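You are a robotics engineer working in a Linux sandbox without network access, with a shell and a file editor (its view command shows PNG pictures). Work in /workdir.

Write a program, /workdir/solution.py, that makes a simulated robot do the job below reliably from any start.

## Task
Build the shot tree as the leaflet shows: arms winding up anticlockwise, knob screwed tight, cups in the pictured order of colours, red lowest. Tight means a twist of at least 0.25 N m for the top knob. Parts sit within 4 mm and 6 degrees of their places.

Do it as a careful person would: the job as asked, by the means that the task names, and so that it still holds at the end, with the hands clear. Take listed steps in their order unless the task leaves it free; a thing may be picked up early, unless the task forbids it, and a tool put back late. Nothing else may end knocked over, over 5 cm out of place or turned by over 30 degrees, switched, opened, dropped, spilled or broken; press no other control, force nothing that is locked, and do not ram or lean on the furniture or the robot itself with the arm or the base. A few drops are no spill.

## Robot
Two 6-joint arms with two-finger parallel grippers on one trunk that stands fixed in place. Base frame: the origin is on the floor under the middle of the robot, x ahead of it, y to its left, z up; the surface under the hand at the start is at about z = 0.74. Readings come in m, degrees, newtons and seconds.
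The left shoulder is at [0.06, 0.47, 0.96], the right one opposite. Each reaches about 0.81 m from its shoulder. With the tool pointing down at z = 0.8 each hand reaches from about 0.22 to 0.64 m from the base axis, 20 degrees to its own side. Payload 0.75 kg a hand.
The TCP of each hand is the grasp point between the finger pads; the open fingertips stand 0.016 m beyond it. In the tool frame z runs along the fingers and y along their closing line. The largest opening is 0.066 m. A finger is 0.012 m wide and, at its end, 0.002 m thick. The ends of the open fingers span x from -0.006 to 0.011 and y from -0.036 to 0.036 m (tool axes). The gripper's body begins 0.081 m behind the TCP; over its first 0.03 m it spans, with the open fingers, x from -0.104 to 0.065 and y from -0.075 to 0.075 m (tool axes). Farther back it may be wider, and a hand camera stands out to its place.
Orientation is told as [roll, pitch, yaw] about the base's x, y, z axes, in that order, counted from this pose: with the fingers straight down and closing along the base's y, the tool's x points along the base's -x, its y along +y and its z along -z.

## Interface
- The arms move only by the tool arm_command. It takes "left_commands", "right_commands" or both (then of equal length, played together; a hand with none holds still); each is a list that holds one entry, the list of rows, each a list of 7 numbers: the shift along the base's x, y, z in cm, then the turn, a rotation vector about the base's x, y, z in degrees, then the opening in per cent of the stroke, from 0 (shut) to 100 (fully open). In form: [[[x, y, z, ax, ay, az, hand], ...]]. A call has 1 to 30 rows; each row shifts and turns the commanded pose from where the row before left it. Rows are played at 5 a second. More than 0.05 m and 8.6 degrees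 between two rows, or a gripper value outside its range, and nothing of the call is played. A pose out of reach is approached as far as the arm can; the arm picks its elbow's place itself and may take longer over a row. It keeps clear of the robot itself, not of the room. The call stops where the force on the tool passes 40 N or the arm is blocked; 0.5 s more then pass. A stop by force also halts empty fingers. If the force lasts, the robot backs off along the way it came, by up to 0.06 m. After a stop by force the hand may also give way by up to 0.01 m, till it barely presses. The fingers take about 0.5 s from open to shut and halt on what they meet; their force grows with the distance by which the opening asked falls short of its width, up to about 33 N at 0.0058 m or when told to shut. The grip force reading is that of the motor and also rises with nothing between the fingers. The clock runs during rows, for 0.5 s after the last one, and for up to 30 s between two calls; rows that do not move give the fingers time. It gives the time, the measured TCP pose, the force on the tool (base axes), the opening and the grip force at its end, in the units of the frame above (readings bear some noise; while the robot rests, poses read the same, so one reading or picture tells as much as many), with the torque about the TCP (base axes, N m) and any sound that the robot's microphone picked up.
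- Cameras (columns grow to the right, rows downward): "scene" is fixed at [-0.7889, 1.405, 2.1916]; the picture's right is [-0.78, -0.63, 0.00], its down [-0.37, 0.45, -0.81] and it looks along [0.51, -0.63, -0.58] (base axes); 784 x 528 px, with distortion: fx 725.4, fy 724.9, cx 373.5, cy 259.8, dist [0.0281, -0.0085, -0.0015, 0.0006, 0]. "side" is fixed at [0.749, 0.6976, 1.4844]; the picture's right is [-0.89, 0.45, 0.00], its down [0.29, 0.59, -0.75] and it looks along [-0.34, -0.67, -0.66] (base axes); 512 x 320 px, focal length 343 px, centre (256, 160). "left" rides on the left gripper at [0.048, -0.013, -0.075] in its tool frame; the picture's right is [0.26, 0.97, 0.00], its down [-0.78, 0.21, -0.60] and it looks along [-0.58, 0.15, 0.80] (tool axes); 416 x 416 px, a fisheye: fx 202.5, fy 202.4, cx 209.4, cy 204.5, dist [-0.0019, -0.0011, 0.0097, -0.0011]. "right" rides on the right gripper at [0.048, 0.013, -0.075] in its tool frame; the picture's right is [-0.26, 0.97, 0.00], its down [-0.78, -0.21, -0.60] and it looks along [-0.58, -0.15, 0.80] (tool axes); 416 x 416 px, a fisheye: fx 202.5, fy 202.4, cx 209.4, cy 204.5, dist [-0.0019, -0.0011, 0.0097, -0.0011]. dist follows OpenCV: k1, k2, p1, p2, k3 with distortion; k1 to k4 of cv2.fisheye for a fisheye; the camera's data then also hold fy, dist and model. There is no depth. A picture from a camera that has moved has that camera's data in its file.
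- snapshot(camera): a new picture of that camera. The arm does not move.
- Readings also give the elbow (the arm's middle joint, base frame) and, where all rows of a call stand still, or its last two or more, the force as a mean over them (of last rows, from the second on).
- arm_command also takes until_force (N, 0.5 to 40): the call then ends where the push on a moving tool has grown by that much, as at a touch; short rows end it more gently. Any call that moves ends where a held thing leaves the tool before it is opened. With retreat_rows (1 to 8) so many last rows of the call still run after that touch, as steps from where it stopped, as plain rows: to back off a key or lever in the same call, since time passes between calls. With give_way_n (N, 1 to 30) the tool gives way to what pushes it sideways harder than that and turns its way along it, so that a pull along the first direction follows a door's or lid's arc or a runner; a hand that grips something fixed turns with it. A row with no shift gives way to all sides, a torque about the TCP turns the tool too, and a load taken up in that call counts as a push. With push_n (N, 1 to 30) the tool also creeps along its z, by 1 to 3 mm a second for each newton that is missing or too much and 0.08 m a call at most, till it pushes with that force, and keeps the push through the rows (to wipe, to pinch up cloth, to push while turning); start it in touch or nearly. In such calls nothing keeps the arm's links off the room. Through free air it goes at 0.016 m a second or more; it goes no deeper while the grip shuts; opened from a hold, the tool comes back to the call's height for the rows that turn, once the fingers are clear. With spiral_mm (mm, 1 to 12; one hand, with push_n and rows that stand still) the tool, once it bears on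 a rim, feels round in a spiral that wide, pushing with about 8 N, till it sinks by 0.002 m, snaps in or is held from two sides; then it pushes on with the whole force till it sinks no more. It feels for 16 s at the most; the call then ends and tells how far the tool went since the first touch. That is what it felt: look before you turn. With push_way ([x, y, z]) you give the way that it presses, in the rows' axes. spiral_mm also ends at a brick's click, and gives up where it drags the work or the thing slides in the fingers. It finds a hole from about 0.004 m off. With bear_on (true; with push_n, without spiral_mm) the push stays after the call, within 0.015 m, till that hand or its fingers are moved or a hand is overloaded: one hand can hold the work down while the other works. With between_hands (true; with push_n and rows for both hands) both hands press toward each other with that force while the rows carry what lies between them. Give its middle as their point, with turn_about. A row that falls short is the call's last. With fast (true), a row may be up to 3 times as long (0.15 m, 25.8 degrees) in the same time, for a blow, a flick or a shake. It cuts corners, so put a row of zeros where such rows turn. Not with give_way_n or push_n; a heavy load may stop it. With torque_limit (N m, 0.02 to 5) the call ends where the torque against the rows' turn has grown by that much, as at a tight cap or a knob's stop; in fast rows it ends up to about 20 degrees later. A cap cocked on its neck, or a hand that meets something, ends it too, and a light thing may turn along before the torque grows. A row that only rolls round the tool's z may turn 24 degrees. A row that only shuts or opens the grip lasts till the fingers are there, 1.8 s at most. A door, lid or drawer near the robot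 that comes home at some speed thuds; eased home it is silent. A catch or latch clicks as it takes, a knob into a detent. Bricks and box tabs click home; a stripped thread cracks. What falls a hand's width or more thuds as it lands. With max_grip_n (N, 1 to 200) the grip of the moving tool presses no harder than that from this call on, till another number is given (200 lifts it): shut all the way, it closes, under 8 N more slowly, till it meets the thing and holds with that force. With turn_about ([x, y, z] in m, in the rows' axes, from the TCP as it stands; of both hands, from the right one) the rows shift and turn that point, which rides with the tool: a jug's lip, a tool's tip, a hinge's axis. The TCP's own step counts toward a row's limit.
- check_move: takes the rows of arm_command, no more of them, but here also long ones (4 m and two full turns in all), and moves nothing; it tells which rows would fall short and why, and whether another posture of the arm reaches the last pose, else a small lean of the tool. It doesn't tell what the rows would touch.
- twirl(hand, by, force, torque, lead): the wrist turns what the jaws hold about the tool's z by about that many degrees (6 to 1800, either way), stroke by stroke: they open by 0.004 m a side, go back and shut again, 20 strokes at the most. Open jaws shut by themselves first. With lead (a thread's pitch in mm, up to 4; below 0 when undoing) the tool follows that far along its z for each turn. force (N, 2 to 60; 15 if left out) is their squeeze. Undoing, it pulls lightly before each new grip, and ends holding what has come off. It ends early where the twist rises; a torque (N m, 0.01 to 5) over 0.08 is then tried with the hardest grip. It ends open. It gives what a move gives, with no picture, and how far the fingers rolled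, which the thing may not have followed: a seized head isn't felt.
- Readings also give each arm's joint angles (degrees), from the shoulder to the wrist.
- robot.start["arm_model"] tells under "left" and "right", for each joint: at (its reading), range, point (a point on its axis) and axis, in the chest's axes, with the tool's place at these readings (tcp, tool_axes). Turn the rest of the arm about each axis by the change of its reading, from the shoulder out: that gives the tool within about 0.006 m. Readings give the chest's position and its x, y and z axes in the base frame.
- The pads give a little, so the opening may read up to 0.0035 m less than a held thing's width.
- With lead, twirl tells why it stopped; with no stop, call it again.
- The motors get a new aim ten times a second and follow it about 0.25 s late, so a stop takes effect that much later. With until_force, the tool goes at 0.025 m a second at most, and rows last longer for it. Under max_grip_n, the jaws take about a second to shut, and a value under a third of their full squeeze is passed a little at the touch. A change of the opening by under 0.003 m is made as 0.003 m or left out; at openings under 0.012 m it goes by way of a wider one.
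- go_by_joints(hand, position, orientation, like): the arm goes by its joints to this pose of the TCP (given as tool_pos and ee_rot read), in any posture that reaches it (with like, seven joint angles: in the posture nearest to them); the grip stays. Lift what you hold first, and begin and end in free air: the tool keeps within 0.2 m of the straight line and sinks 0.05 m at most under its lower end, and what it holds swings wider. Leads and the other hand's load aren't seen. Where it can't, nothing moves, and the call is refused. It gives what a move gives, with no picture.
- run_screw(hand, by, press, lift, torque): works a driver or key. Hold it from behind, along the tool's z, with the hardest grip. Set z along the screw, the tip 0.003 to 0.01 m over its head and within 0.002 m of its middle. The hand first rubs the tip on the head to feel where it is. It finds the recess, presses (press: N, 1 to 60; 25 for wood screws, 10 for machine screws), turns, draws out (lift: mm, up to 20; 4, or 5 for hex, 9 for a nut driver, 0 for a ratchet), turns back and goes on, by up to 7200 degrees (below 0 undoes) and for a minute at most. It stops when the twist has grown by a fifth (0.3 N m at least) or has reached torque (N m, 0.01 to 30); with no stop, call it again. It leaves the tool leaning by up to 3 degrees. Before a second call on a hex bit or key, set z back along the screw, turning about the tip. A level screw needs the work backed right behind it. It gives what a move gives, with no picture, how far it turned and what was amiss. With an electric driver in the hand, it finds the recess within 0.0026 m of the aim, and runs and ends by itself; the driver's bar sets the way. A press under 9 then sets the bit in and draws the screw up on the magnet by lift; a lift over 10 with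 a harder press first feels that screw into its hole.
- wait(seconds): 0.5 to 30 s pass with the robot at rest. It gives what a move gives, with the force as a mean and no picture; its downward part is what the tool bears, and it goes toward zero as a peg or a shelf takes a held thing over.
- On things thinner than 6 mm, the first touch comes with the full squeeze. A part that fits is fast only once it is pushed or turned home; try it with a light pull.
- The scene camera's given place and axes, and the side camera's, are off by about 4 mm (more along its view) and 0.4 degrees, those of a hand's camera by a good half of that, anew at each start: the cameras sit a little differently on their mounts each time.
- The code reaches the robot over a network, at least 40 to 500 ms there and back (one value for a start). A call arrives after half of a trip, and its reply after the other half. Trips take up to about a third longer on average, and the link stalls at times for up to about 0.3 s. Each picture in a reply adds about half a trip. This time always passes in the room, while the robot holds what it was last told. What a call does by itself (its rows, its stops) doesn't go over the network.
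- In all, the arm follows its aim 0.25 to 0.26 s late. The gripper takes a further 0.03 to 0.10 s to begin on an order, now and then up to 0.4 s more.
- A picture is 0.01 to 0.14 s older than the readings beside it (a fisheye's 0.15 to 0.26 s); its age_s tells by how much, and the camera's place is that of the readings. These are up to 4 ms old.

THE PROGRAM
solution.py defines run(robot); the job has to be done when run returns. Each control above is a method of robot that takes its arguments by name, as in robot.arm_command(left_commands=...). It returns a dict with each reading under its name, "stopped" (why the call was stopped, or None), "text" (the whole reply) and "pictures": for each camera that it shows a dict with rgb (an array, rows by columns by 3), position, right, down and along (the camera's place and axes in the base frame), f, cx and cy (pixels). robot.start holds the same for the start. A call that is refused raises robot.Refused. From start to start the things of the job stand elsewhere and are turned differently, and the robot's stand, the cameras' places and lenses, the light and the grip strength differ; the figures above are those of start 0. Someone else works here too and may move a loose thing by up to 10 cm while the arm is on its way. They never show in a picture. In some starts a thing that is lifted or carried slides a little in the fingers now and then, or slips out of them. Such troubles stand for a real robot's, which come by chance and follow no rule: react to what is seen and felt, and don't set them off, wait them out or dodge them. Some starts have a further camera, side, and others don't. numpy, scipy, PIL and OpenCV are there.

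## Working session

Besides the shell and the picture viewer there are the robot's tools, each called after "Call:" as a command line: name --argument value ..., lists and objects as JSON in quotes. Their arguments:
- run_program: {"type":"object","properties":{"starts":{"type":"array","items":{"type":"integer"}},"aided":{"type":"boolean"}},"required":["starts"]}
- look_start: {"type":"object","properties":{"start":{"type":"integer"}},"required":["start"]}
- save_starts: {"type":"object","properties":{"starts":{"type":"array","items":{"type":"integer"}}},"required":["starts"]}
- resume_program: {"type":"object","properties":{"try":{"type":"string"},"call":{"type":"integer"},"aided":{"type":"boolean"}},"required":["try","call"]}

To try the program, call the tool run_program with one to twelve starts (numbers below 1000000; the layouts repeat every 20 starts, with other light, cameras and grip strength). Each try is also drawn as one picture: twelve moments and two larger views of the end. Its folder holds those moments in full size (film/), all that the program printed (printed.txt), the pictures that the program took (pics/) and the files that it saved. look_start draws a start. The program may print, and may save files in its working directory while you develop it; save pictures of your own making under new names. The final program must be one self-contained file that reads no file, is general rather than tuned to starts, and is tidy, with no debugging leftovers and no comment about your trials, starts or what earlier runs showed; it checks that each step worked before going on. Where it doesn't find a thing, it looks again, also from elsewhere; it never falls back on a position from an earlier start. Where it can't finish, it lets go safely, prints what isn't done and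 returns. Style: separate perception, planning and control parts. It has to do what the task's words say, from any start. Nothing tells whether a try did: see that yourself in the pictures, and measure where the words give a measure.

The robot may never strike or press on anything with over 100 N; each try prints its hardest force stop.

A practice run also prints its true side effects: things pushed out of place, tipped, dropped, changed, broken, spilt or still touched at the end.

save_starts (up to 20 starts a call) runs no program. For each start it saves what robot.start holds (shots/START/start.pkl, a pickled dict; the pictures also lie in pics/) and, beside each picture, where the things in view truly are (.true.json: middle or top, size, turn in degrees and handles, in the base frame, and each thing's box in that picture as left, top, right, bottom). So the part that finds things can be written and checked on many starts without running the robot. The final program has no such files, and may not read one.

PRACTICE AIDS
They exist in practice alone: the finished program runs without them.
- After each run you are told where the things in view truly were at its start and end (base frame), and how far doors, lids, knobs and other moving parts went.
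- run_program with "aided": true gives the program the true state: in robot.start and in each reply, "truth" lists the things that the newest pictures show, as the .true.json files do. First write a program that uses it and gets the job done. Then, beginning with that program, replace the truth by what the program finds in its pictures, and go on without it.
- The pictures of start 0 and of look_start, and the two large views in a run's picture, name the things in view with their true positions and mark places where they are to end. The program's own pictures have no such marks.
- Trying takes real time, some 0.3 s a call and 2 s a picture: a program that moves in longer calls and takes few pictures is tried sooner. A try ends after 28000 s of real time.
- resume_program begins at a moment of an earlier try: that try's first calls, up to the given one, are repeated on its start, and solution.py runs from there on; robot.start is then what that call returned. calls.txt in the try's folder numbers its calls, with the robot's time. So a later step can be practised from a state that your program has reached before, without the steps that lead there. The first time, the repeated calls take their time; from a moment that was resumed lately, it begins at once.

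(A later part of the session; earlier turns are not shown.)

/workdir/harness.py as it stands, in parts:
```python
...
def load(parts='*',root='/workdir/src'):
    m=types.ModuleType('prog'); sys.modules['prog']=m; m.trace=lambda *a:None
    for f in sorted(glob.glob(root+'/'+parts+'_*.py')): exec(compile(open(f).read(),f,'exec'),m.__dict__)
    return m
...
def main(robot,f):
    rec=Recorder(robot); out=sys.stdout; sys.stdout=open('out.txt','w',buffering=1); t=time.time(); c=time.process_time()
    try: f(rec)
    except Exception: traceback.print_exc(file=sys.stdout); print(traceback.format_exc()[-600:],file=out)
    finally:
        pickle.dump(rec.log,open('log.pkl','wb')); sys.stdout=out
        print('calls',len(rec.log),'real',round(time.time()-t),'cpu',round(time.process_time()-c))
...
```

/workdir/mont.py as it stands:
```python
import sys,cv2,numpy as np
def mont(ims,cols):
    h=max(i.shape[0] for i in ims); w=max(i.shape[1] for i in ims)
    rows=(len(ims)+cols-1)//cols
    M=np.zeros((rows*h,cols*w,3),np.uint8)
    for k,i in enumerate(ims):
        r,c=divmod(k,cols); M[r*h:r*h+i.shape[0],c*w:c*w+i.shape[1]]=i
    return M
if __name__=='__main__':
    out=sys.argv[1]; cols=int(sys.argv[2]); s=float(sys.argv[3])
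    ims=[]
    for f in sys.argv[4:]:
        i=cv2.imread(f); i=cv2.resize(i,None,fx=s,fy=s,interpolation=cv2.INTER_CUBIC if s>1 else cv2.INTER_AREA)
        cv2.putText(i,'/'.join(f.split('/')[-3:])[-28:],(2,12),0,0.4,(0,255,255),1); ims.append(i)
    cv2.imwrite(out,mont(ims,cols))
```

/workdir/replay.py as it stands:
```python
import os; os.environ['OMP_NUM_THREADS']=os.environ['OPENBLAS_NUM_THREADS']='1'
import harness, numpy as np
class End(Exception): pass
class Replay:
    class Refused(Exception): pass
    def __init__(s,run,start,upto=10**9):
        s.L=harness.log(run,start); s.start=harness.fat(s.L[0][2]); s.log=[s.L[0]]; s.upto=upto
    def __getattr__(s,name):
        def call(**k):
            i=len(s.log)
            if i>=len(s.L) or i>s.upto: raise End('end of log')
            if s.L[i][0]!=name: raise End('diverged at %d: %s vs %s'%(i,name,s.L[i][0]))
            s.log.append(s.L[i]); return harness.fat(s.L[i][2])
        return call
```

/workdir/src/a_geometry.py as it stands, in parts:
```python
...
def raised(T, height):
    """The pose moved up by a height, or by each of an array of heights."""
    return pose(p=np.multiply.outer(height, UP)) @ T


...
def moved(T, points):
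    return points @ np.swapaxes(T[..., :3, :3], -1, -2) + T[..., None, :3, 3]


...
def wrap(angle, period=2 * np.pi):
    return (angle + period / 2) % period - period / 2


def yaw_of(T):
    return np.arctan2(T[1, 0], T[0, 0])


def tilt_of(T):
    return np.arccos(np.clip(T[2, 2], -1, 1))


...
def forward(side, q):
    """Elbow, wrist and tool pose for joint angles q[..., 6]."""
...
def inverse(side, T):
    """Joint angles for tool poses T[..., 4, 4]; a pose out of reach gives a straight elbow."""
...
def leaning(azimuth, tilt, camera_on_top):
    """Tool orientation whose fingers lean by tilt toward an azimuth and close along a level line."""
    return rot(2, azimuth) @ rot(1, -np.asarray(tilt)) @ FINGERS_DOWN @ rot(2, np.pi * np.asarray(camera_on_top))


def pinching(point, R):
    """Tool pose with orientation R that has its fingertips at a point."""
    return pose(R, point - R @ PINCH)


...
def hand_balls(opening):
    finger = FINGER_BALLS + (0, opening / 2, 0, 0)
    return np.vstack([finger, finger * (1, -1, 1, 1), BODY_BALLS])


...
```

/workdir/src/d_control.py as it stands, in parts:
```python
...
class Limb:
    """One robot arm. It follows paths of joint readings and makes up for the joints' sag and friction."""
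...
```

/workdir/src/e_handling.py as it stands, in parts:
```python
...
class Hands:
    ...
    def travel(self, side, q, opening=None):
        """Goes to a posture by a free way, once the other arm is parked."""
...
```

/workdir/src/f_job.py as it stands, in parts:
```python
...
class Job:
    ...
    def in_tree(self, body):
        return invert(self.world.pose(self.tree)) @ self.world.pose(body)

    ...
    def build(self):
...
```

View /workdir/v/a.png

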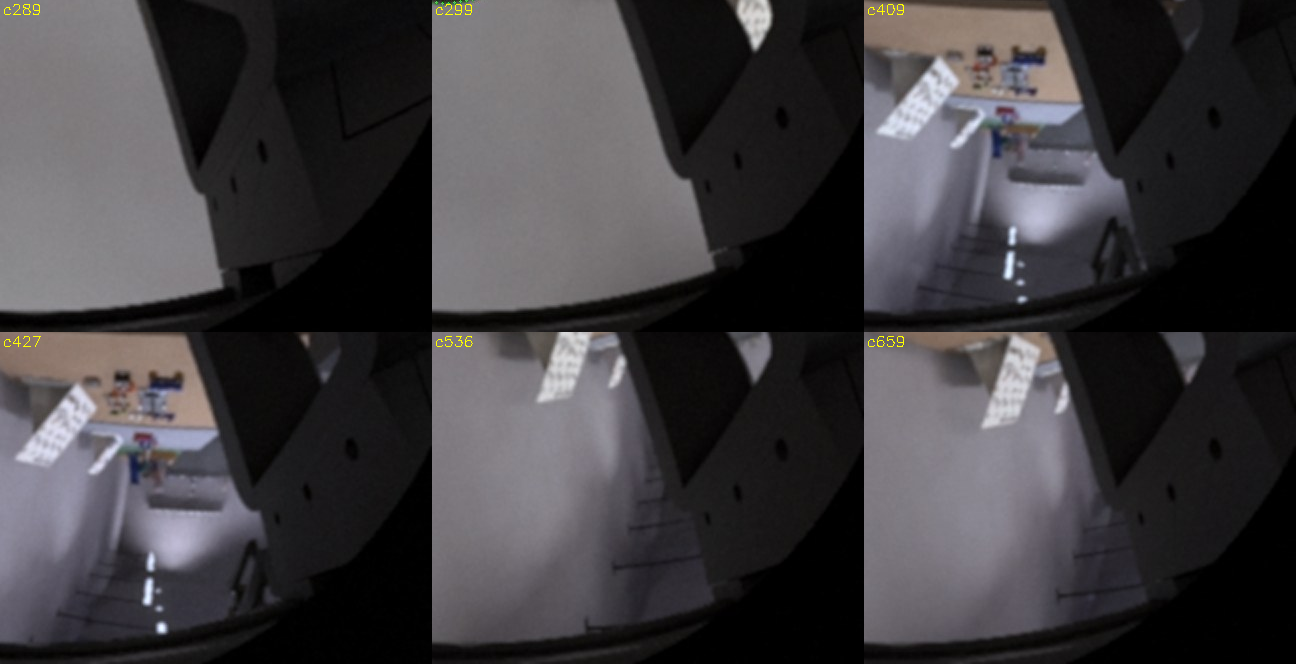

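```bash
cd /workdir; cat ov.py; python ov.py 24 0 "[289,299,409,427,536,659]" 1.2 3 "(120,130,300,290)"
```

```text
import sys,cv2,glob
from mont import mont
d=glob.glob('runs/%03d_start%s'%(int(sys.argv[1]),sys.argv[2]))[0]; s=float(sys.argv[4]); ims=[]; crop=eval(sys.argv[6]) if len(sys.argv)>6 else None
for c in eval(sys.argv[3]):
    im=cv2.imread(d+'/ov/%04d.jpg'%c)
    if im is None: continue
    if crop: im=im[2*crop[1]:2*crop[3],2*crop[0]:2*crop[2]]
    im=cv2.resize(im,None,fx=s,fy=s,interpolation=cv2.INTER_AREA if s<1 else cv2.INTER_CUBIC); cv2.putText(im,'c%d'%c,(2,14),0,0.5,(0,255,255)); ims.append(im)
cv2.imwrite('v/a.png',mont(ims,int(sys.argv[5])))
```

View /workdir/v/a.png

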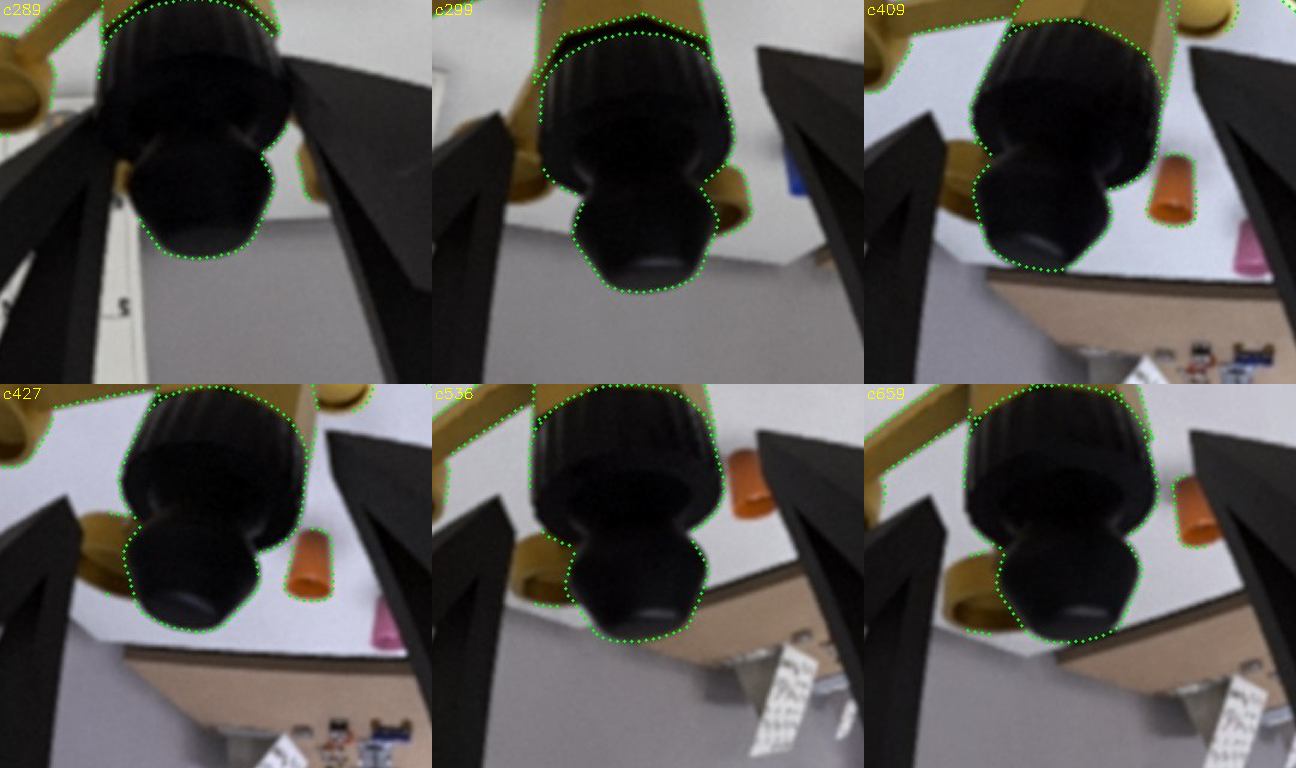

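```bash
cd /workdir; cat > solution.py <<'E'
import os; os.environ['OMP_NUM_THREADS']=os.environ['OPENBLAS_NUM_THREADS']='1'
import sys; sys.path.insert(0,'/workdir')
import harness, numpy as np, pickle
from scipy.spatial.transform import Rotation as Rot
P=harness.load('[ad]'); D=P.DEG
def job(robot):
    Ls={s:P.Limb(robot,s) for s in P.SIDES}; rng=np.random.default_rng(1); out=[]
    for s,L in Ls.items():
        T=P.forward(s,L.q)[2]; L.travel([P.inverse(s,P.raised(T,0.08)),np.array([0,-30,110,0,90,0])*D])
    s='right'; L=Ls[s]; L.travel([P.inverse(s,P.pinching(np.array([0.42,-0.2,0.25]),P.leaning(20*D,20*D,0)))]); T0=P.forward(s,L.command)[2]
    n=0
    while n<170:
        R=P.leaning(rng.uniform(-60,130)*D,rng.uniform(5,55)*D,rng.integers(2)); y=rng.uniform(-0.55,0.2); z=rng.choice([0.012,0.04,0.04,0.1,0.2,0.3])
        Ts=np.array([P.pinching(np.array([x,y,z]),R) for x in np.arange(0.44,0.155,-0.01)]); q=P.inverse(s,Ts)
        ok=((q>np.array([-110,-95,25,-150,12,-171])*D)&(q<np.array([110,66,168,150,122,171])*D)).all(1)
        if not ok[:20].all(): continue
        Ts=Ts[:np.argmin(np.r_[ok,False])]; n+=1; rows=[]
        for a,b in zip([T0]+list(Ts),Ts): rows.append(np.r_[(b[:3,3]-a[:3,3])*100,Rot.from_matrix(b[:3,:3]@a[:3,:3].T).as_rotvec()/D,100].tolist())
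        try: r=robot.robot.check_move(right_commands=[rows]); t=r['text']
        except robot.Refused as e: t='REFUSED '+str(e)
        out.append((Ts,t))
    pickle.dump(out,open('probe.pkl','wb'))
def run(robot): harness.main(robot,job)
E
```

```text
(no output)
```

Call:
run_program --starts '[3]'

```text
start 3: the program ran to its end; ended at 64 s after 173 calls; force stops 0; side effects: none; picture: runs/025_start3/film.png
truly, at the start (base frame, m): tree arm middle [0.531, 0.466, 0.75], turned -10.0 degrees; red shot cup middle [0.326, -0.337, 0.768], turned 44.0 degrees; tree arm middle [0.301, -0.17, 0.75], turned 100.0 degrees; orange shot cup middle [0.353, 0.327, 0.768], turned -166.0 degrees; tree arm middle [0.497, 0.187, 0.75], turned 180.0 degrees; yellow shot cup middle [0.64, -0.306, 0.768], turned 135.0 degrees; tree arm middle [0.392, -0.221, 0.75], turned -90.0 degrees; green shot cup middle [0.514, 0.272, 0.768], turned -33.0 degrees; tree arm middle [0.624, 0.049, 0.75], turned 98.0 degrees; teal shot cup middle [0.562, -0.331, 0.768], turned 158.0 degrees; tree arm middle [0.502, -0.203, 0.75], turned -79.0 degrees; blue shot cup middle [0.715, 0.393, 0.768], turned 38.0 degrees; tree arm middle [0.68, 0.196, 0.75], turned 35.0 degrees; purple shot cup middle [0.459, -0.498, 0.768], turned -66.0 degrees; tree arm middle [0.607, -0.173, 0.75], turned 99.0 degrees; pink shot cup middle [0.311, 0.435, 0.768], turned -18.0 degrees
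truly, at the end (base frame, m): tree arm middle [0.531, 0.466, 0.75], turned -10.0 degrees; red shot cup middle [0.326, -0.337, 0.768], turned 44.0 degrees; tree arm middle [0.301, -0.17, 0.75], turned 100.0 degrees; orange shot cup middle [0.353, 0.327, 0.768], turned -166.0 degrees; tree arm middle [0.497, 0.187, 0.75], turned 180.0 degrees; yellow shot cup middle [0.64, -0.306, 0.768], turned 135.0 degrees; tree arm middle [0.392, -0.221, 0.75], turned -90.0 degrees; green shot cup middle [0.514, 0.272, 0.768], turned -33.0 degrees; tree arm middle [0.624, 0.049, 0.75], turned 98.0 degrees; teal shot cup middle [0.562, -0.331, 0.768], turned 158.0 degrees; tree arm middle [0.502, -0.203, 0.75], turned -79.0 degrees; blue shot cup middle [0.715, 0.393, 0.768], turned 38.0 degrees; tree arm middle [0.68, 0.196, 0.75], turned 35.0 degrees; purple shot cup middle [0.459, -0.498, 0.768], turned -66.0 degrees; tree arm middle [0.607, -0.173, 0.75], turned 99.0 degrees; pink shot cup middle [0.311, 0.435, 0.768], turned -18.0 degrees
calls 4 real 60 cpu 1
```

```bash
cd /workdir; python - <<'E'
import pickle
o=pickle.load(open('runs/025_start3/probe.pkl','rb'))
for Ts,t in o[:5]: print(len(Ts),t[:420].replace('\n',' / '),'\n')
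E
```

```text
29 every row is in reach 

29 right hand would fall short: row 17, 18, 19, 20, 21, 22, 23, 24, 25, 26, 27, 28, 29 (row 17: the arm would meet the robot's body; short by 0.009 m and 0.0 degrees; no clear posture reaches the last pose from here) 

29 right hand would fall short: row 15, 16, 17, 18, 19, 20, 21, 22, 23, 24, 25, 26, 27, 28, 29 (row 15: the arm would meet the robot's body; short by 0.009 m and 0.0 degrees; no clear posture reaches the last pose from here) 

29 right hand would fall short: row 25, 26, 27, 28, 29 (row 25: the arm would meet the robot's body; short by 0.008 m and 0.0 degrees; no clear posture reaches the last pose from here) 

29 right hand would fall short: row 25, 26, 27, 28, 29 (row 25: the arm would meet the robot's body; short by 0.01 m and 0.0 degrees; no clear posture reaches the last pose from here; it does with the tool turned by [-5.0, 12.0, 7.0] degrees about the base axes) 
```

```bash
cd /workdir; cat > an6.py <<'E'
import pickle,re,harness,numpy as np
P=harness.load('[ad]'); D=P.DEG
o=pickle.load(open('runs/025_start3/probe.pkl','rb')); rows=[]
for Ts,t in o:
    m=re.search(r'\(row (\d+): ([^;]*);',t)
    if not m: continue
    k=int(m[1])-1; T=Ts[k]; q=P.inverse('right',T); e,w,_=P.forward('right',q); b=P.hand_balls(0.066); p=P.moved(T,b[:,:3]); i=np.argmin(p[:,0]-b[:,3]+10*np.maximum(p[:,2]-b[:,3]-0.12,0))
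    rows.append((T[1,3],m[2][-12:],k,T[:3,3]*1000,w*1000,e*1000,i,(p[i]-[b[i,3],0,b[i,3]])*1000,np.arccos(-T[2,2])/D))
np.set_printoptions(precision=0)
print(len(rows))
for r in sorted(rows,key=lambda r:r[4][1])[::2]: print(r[1],r[2],'tcp',r[3],'wrist',r[4],'ball',r[6],r[7],'tilt %d'%r[8])
E
python an6.py
```

```text
122
robot's body 17 tcp [ 266. -542.   19.] wrist [ 217. -660.  172.] ball 16 [ 164. -585.   67.] tilt 39
robot's body 24 tcp [ 203. -540.  109.] wrist [ 233. -623.  288.] ball 10 [ 156. -559.  113.] tilt 26
robot's body 17 tcp [ 268. -514.   24.] wrist [ 218. -614.  189.] ball 25 [ 167. -545.   79.] tilt 34
robot's body 17 tcp [ 267. -457.   18.] wrist [ 233. -588.  165.] ball 16 [ 171. -514.   62.] tilt 42
robot's body 22 tcp [ 225. -474.   19.] wrist [ 276. -580.  181.] ball 21 [ 173. -543.   86.] tilt 36
robot's body 20 tcp [ 240. -475.   50.] wrist [ 243. -549.  235.] ball 16 [ 163. -524.  116.] tilt 21
robot's body 22 tcp [ 220. -495.   53.] wrist [ 257. -541.  243.] ball 5 [ 170. -530.   92.] tilt 17
robot's body 17 tcp [ 266. -389.   45.] wrist [ 218. -524.  185.] ball 16 [ 165. -442.   85.] tilt 45
he shoulder) 0 tcp [ 435. -515.   52.] wrist [ 415. -519.  250.] ball 13 [ 395. -470.   89.] tilt 5
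robot's body 28 tcp [ 159. -452.  213.] wrist [ 101. -507.  395.] ball 0 [ 131. -426.  196.] tilt 23
robot's body 23 tcp [ 211. -411.  110.] wrist [ 216. -486.  295.] ball 10 [ 160. -418.  114.] tilt 22
robot's body 20 tcp [ 240. -393.   25.] wrist [ 260. -480.  203.] ball 20 [ 170. -438.   98.] tilt 26
robot's body 24 tcp [ 201. -339.  112.] wrist [ 232. -468.  261.] ball 2 [ 154. -360.  111.] tilt 41
robot's body 20 tcp [ 238. -415.   51.] wrist [ 227. -438.  250.] ball 15 [ 168. -401.  105.] tilt 7
robot's body 23 tcp [ 205. -452.  211.] wrist [  71. -426.  357.] ball 8 [ 198. -488.  196.] tilt 43
robot's body 17 tcp [ 266. -274.   18.] wrist [ 214. -404.  160.] ball 16 [ 163. -323.   59.] tilt 44
robot's body 21 tcp [ 229. -342.   51.] wrist [ 225. -387.  245.] ball 15 [ 157. -353.  103.] tilt 12
robot's body 14 tcp [ 293. -444.   48.] wrist [ 224. -374.  222.] ball 32 [ 169. -355.   78.] tilt 29
robot's body 20 tcp [ 241. -200.   16.] wrist [ 249. -360.  136.] ball 21 [ 165. -274.   65.] tilt 53
robot's body 24 tcp [ 189. -396.  205.] wrist [  47. -357.  340.] ball 32 [  23. -366.  191.] tilt 47
robot's body 20 tcp [ 239. -268.   49.] wrist [ 225. -346.  233.] ball 16 [ 152. -307.  115.] tilt 23
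robot's body 28 tcp [ 152. -399.  208.] wrist [  56. -337.  372.] ball 0 [ 135. -434.  196.] tilt 34
robot's body 24 tcp [ 201. -362.  113.] wrist [ 179. -334.  309.] ball 10 [ 156. -383.  117.] tilt 10
robot's body 22 tcp [ 224. -197.   46.] wrist [ 266. -322.  195.] ball 21 [ 165. -269.  108.] tilt 41
robot's body 20 tcp [ 240. -261.   53.] wrist [ 222. -313.  245.] ball 7 [ 166. -263.  104.] tilt 15
robot's body 21 tcp [ 230. -254.   25.] wrist [ 243. -303.  218.] ball 20 [ 156. -283.  102.] tilt 14
robot's body 14 tcp [ 293. -348.   49.] wrist [ 223. -300.  230.] ball 32 [ 157. -283.   88.] tilt 25
robot's body 20 tcp [ 241. -234.   53.] wrist [ 207. -263.  247.] ball 35 [ 165. -268.  111.] tilt 12
robot's body 21 tcp [ 232. -192.   50.] wrist [ 247. -261.  237.] ball 16 [ 164. -250.  117.] tilt 20
robot's body 10 tcp [ 329. -205.   45.] wrist [ 182. -241.  176.] ball 31 [ 162. -231.   26.] tilt 49
robot's body 21 tcp [ 229. -206.   53.] wrist [ 242. -238.  249.] ball 7 [ 167. -237.  105.] tilt 9
robot's body 15 tcp [ 285. -216.   24.] wrist [ 150. -237.  169.] ball 29 [ 139. -233.  102.] tilt 43
robot's body 26 tcp [ 178. -208.  113.] wrist [  92. -226.  292.] ball 2 [ 151. -171.  115.] tilt 26
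robot's body 16 tcp [ 274. -210.   51.] wrist [ 135. -217.  194.] ball 28 [ 156. -169.  114.] tilt 44
robot's body 17 tcp [ 265. -276.   52.] wrist [ 148. -208.  198.] ball 26 [ 140. -272.  117.] tilt 42
robot's body 25 tcp [ 185. -131.  111.] wrist [  63. -201.  253.] ball 35 [  76. -169.  123.] tilt 45
robot's body 22 tcp [ 213. -196.   50.] wrist [ 156. -197.  242.] ball 31 [  70. -190.  108.] tilt 16
robot's body 21 tcp [ 230. -118.   53.] wrist [ 225. -184.  241.] ball 7 [ 157. -138.  103.] tilt 19
he shoulder) 0 tcp [ 430. -105.   45.] wrist [ 301. -173.  181.] ball 31 [ 274. -164.   32.] tilt 47
robot's body 21 tcp [232. -14.  44.] wrist [ 256. -169.  168.] ball 21 [164. -91.  95.] tilt 51
robot's body 26 tcp [ 177. -175.  112.] wrist [  70. -162.  281.] ball 10 [ 151. -214.  114.] tilt 32
robot's body 23 tcp [211.  -4. 111.] wrist [ 244. -152.  241.] ball 6 [159. -64. 120.] tilt 49
robot's body 16 tcp [276. -96.  52.] wrist [ 156. -137.  206.] ball 35 [ 164. -115.   73.] tilt 39
robot's body 21 tcp [230. -71.  53.] wrist [ 240. -135.  241.] ball 7 [ 163. -102.  103.] tilt 19
robot's body 19 tcp [250. -79.  23.] wrist [ 250. -130.  215.] ball 16 [ 171. -115.   94.] tilt 15
robot's body 26 tcp [ 174. -164.  111.] wrist [  36. -122.  249.] ball 34 [  59. -147.  120.] tilt 46
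robot's body 21 tcp [ 222. -117.   50.] wrist [ 152. -109.  237.] ball 32 [  74. -112.   98.] tilt 20
robot's body 20 tcp [239. -21.  53.] wrist [ 208. -105.  230.] ball 25 [145. -51. 114.] tilt 26
he shoulder) 0 tcp [434. -84. 111.] wrist [401. -99. 307.] ball 10 [406. -48. 116.] tilt 10
he shoulder) 0 tcp [430. -47.  47.] wrist [321. -95. 208.] ball 31 [275. -95.  59.] tilt 36
robot's body 11 tcp [ 320. -161.   16.] wrist [182. -82. 137.] ball 30 [142. -82.  98.] tilt 52
robot's body 22 tcp [221. -11.  53.] wrist [262. -77. 236.] ball 5 [170. -46.  92.] tilt 23
robot's body 22 tcp [222. -71.  53.] wrist [188. -63. 249.] ball 34 [140. -69. 114.] tilt 10
he shoulder) 0 tcp [435. -26.  51.] wrist [396. -57. 244.] ball 31 [315. -91. 113.] tilt 14
robot's body 11 tcp [321. -86.  49.] wrist [232. -49. 223.] ball 32 [171. -43.  79.] tilt 28
robot's body 21 tcp [230.  21.  50.] wrist [234. -45. 239.] ball 16 [154. -25. 119.] tilt 19
robot's body 26 tcp [171. -37. 109.] wrist [ 76. -32. 284.] ball 2 [152. -77. 113.] tilt 28
robot's body 25 tcp [180. -53. 108.] wrist [ 73. -14. 272.] ball 32 [ 23. -14. 124.] tilt 34
robot's body 17 tcp [265. -71.  51.] wrist [136.  -7. 190.] ball 26 [135. -70. 111.] tilt 46
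robot's body 24 tcp [199.  59. 112.] wrist [129.  -0. 290.] ball 2 [155.  84. 115.] tilt 27
robot's body 10 tcp [328.   1.  17.] wrist [182.  11. 152.] ball 30 [142.  11. 113.] tilt 47
```

```bash
cd /workdir; cat > r1.py <<'E'
import replay,harness,sys,numpy as np
P=harness.load(); D=P.DEG
R=replay.Replay(24,0); j=P.Job(R); W=j.world
def tr(kind,*a):
    n=len(R.log)-1
    if kind=='look' and n in (162,206,247,268,289,299,409,536,646,659,675,693,712,754,812,862,865): print(n,'tree %.1f'%(P.yaw_of(j.tree.local)/D),np.array([P.wrap(P.yaw_of(j.in_tree(b)),P.FACET)/D for b in j.stack]),np.array([j.in_tree(b)[2,3]*1e3 for b in j.stack]).round(1))
P.trace=tr
try: j.build()
except replay.End as e: print(e)
print(np.array([P.tilt_of(j.in_tree(b))/D for b in j.stack]))
E
python r1.py; cat >> an6.py <<'E'
print()
for X0,Z0 in ((0.175,0.125),(0.18,0.125),(0.18,0.135)):
  g=[];h=[]
  for Ts,t in o:
    m=re.search(r'\(row (\d+): ([^;]*);',t); k=int(m[1])-1 if m else len(Ts)
    if m and 'body' not in m[2]: continue
    b=P.hand_balls(0.066); p=P.moved(Ts,b[:,:3]); gap=(np.maximum(p[...,0]-X0,p[...,2]-Z0)-b[:,3]).min(1)
    if m and gap[k]<0.05: g.append(gap[k])
    if k: h.append(gap[k-1])
  print(X0,Z0,'fail',np.sort(g)[::-1][:14]*1000,'pass',np.percentile(h,[0,10,50])*1000)
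E
python an6.py | tail -3
```

```text
162 tree 90.1 [ 0.   -0.    0.    0.   -0.05] [ 33.5  54.7  75.9  97.1 119.5]
206 tree 90.1 [ 2.59  2.39  0.    0.05  0.17 -0.  ] [ 33.4  54.6  75.9  97.1 118.2 139.8]
247 tree 90.0 [ 2.36  2.25  0.43 -0.13 -0.03  0.29 -0.1 ] [ 33.4  54.7  75.6  97.2 118.2 139.4 162.1]
268 tree 90.1 [ 2.78  2.11  0.42  0.3   0.22  0.34 -0.18  0.22] [ 33.5  54.7  75.6  97.1 118.2 139.4 160.6 181.7]
289 tree 89.9 [3.36 2.14 0.38 0.61 0.25 0.26 0.3  0.16] [ 33.6  54.6  75.6  97.1 118.  139.6 160.4 182.2]
299 tree 89.8 [3.42 2.41 0.29 0.67 0.36 0.37 0.19 0.12] [ 33.6  54.6  75.6  97.1 118.1 139.7 160.4 182.3]
409 tree 89.2 [5.03 4.36 2.44 1.85 3.44 3.27 2.53 1.71] [ 33.8  54.7  75.8  97.4 118.3 139.9 160.3 182.6]
536 tree 87.0 [5.75 6.48 4.47 2.02 3.89 3.88 3.41 3.05] [ 33.9  58.7  71.4  97.7 118.7 140.  160.7 182.8]
646 tree 86.0 [6.68 7.43 5.5  2.81 4.29 3.7  3.06 2.51] [ 34.   59.1  70.4  97.8 119.1 140.3 161.3 182.6]
659 tree 85.6 [6.95 7.54 5.59 2.84 4.18 3.53 2.85 2.31] [ 34.   59.2  70.5  97.8 119.1 140.4 161.3 182.5]
675 tree 85.3 [6.97 7.57 5.55 3.04 3.66 3.6  2.91 2.13] [ 34.1  59.1  70.4  97.7 119.1 140.3 161.2 182.5]
693 tree 85.2 [6.9  5.95 5.47 3.26 3.48 3.65 3.02 2.2 ] [ 34.5  55.7  70.6  99.1 119.1 140.2 161.1 182.3]
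712 tree 85.3 [7.55 6.28 5.44 2.46 3.44 3.64 3.   2.26] [ 34.6  55.7  70.6  98.4 119.1 140.2 161.1 182.3]
754 tree 85.3 [7.64 5.9  3.79 3.75 3.85 2.63 3.6  2.33] [ 35.1  56.3  76.   98.5 119.  140.1 161.1 182.3]
812 tree 85.1 [7.67 6.23 3.8  3.53 3.87 3.52 2.26 2.19] [ 34.9  55.9  76.1  98.1 118.6 139.8 160.9 181.9]
862 tree 85.1 [7.34 6.25 3.83 3.67 3.9  3.22 3.28 2.38] [ 35.   56.   76.2  98.2 118.6 140.  161.4 182.2]
865 tree 85.1 [7.32 6.23 3.81 3.66 3.88 3.26 3.25 2.31] [ 35.   56.   76.2  98.3 118.6 140.  161.4 182.2]
[1.5  0.78 0.64 0.2  1.96 0.78 0.43 0.17]
0.175 0.125 fail [46.  6.  4.  2.  1. -2. -3. -3. -3. -4. -4. -4. -4. -5.] pass [-28. -13.   2.]
0.18 0.125 fail [ 46.   4.   1.   1.  -3.  -7.  -8.  -8.  -8.  -9.  -9.  -9.  -9. -10.] pass [-28. -15.  -3.]
0.18 0.135 fail [ 36.  -2.  -3.  -6.  -7.  -8.  -8.  -8.  -9.  -9.  -9.  -9.  -9. -10.] pass [-38. -21.  -5.]
```

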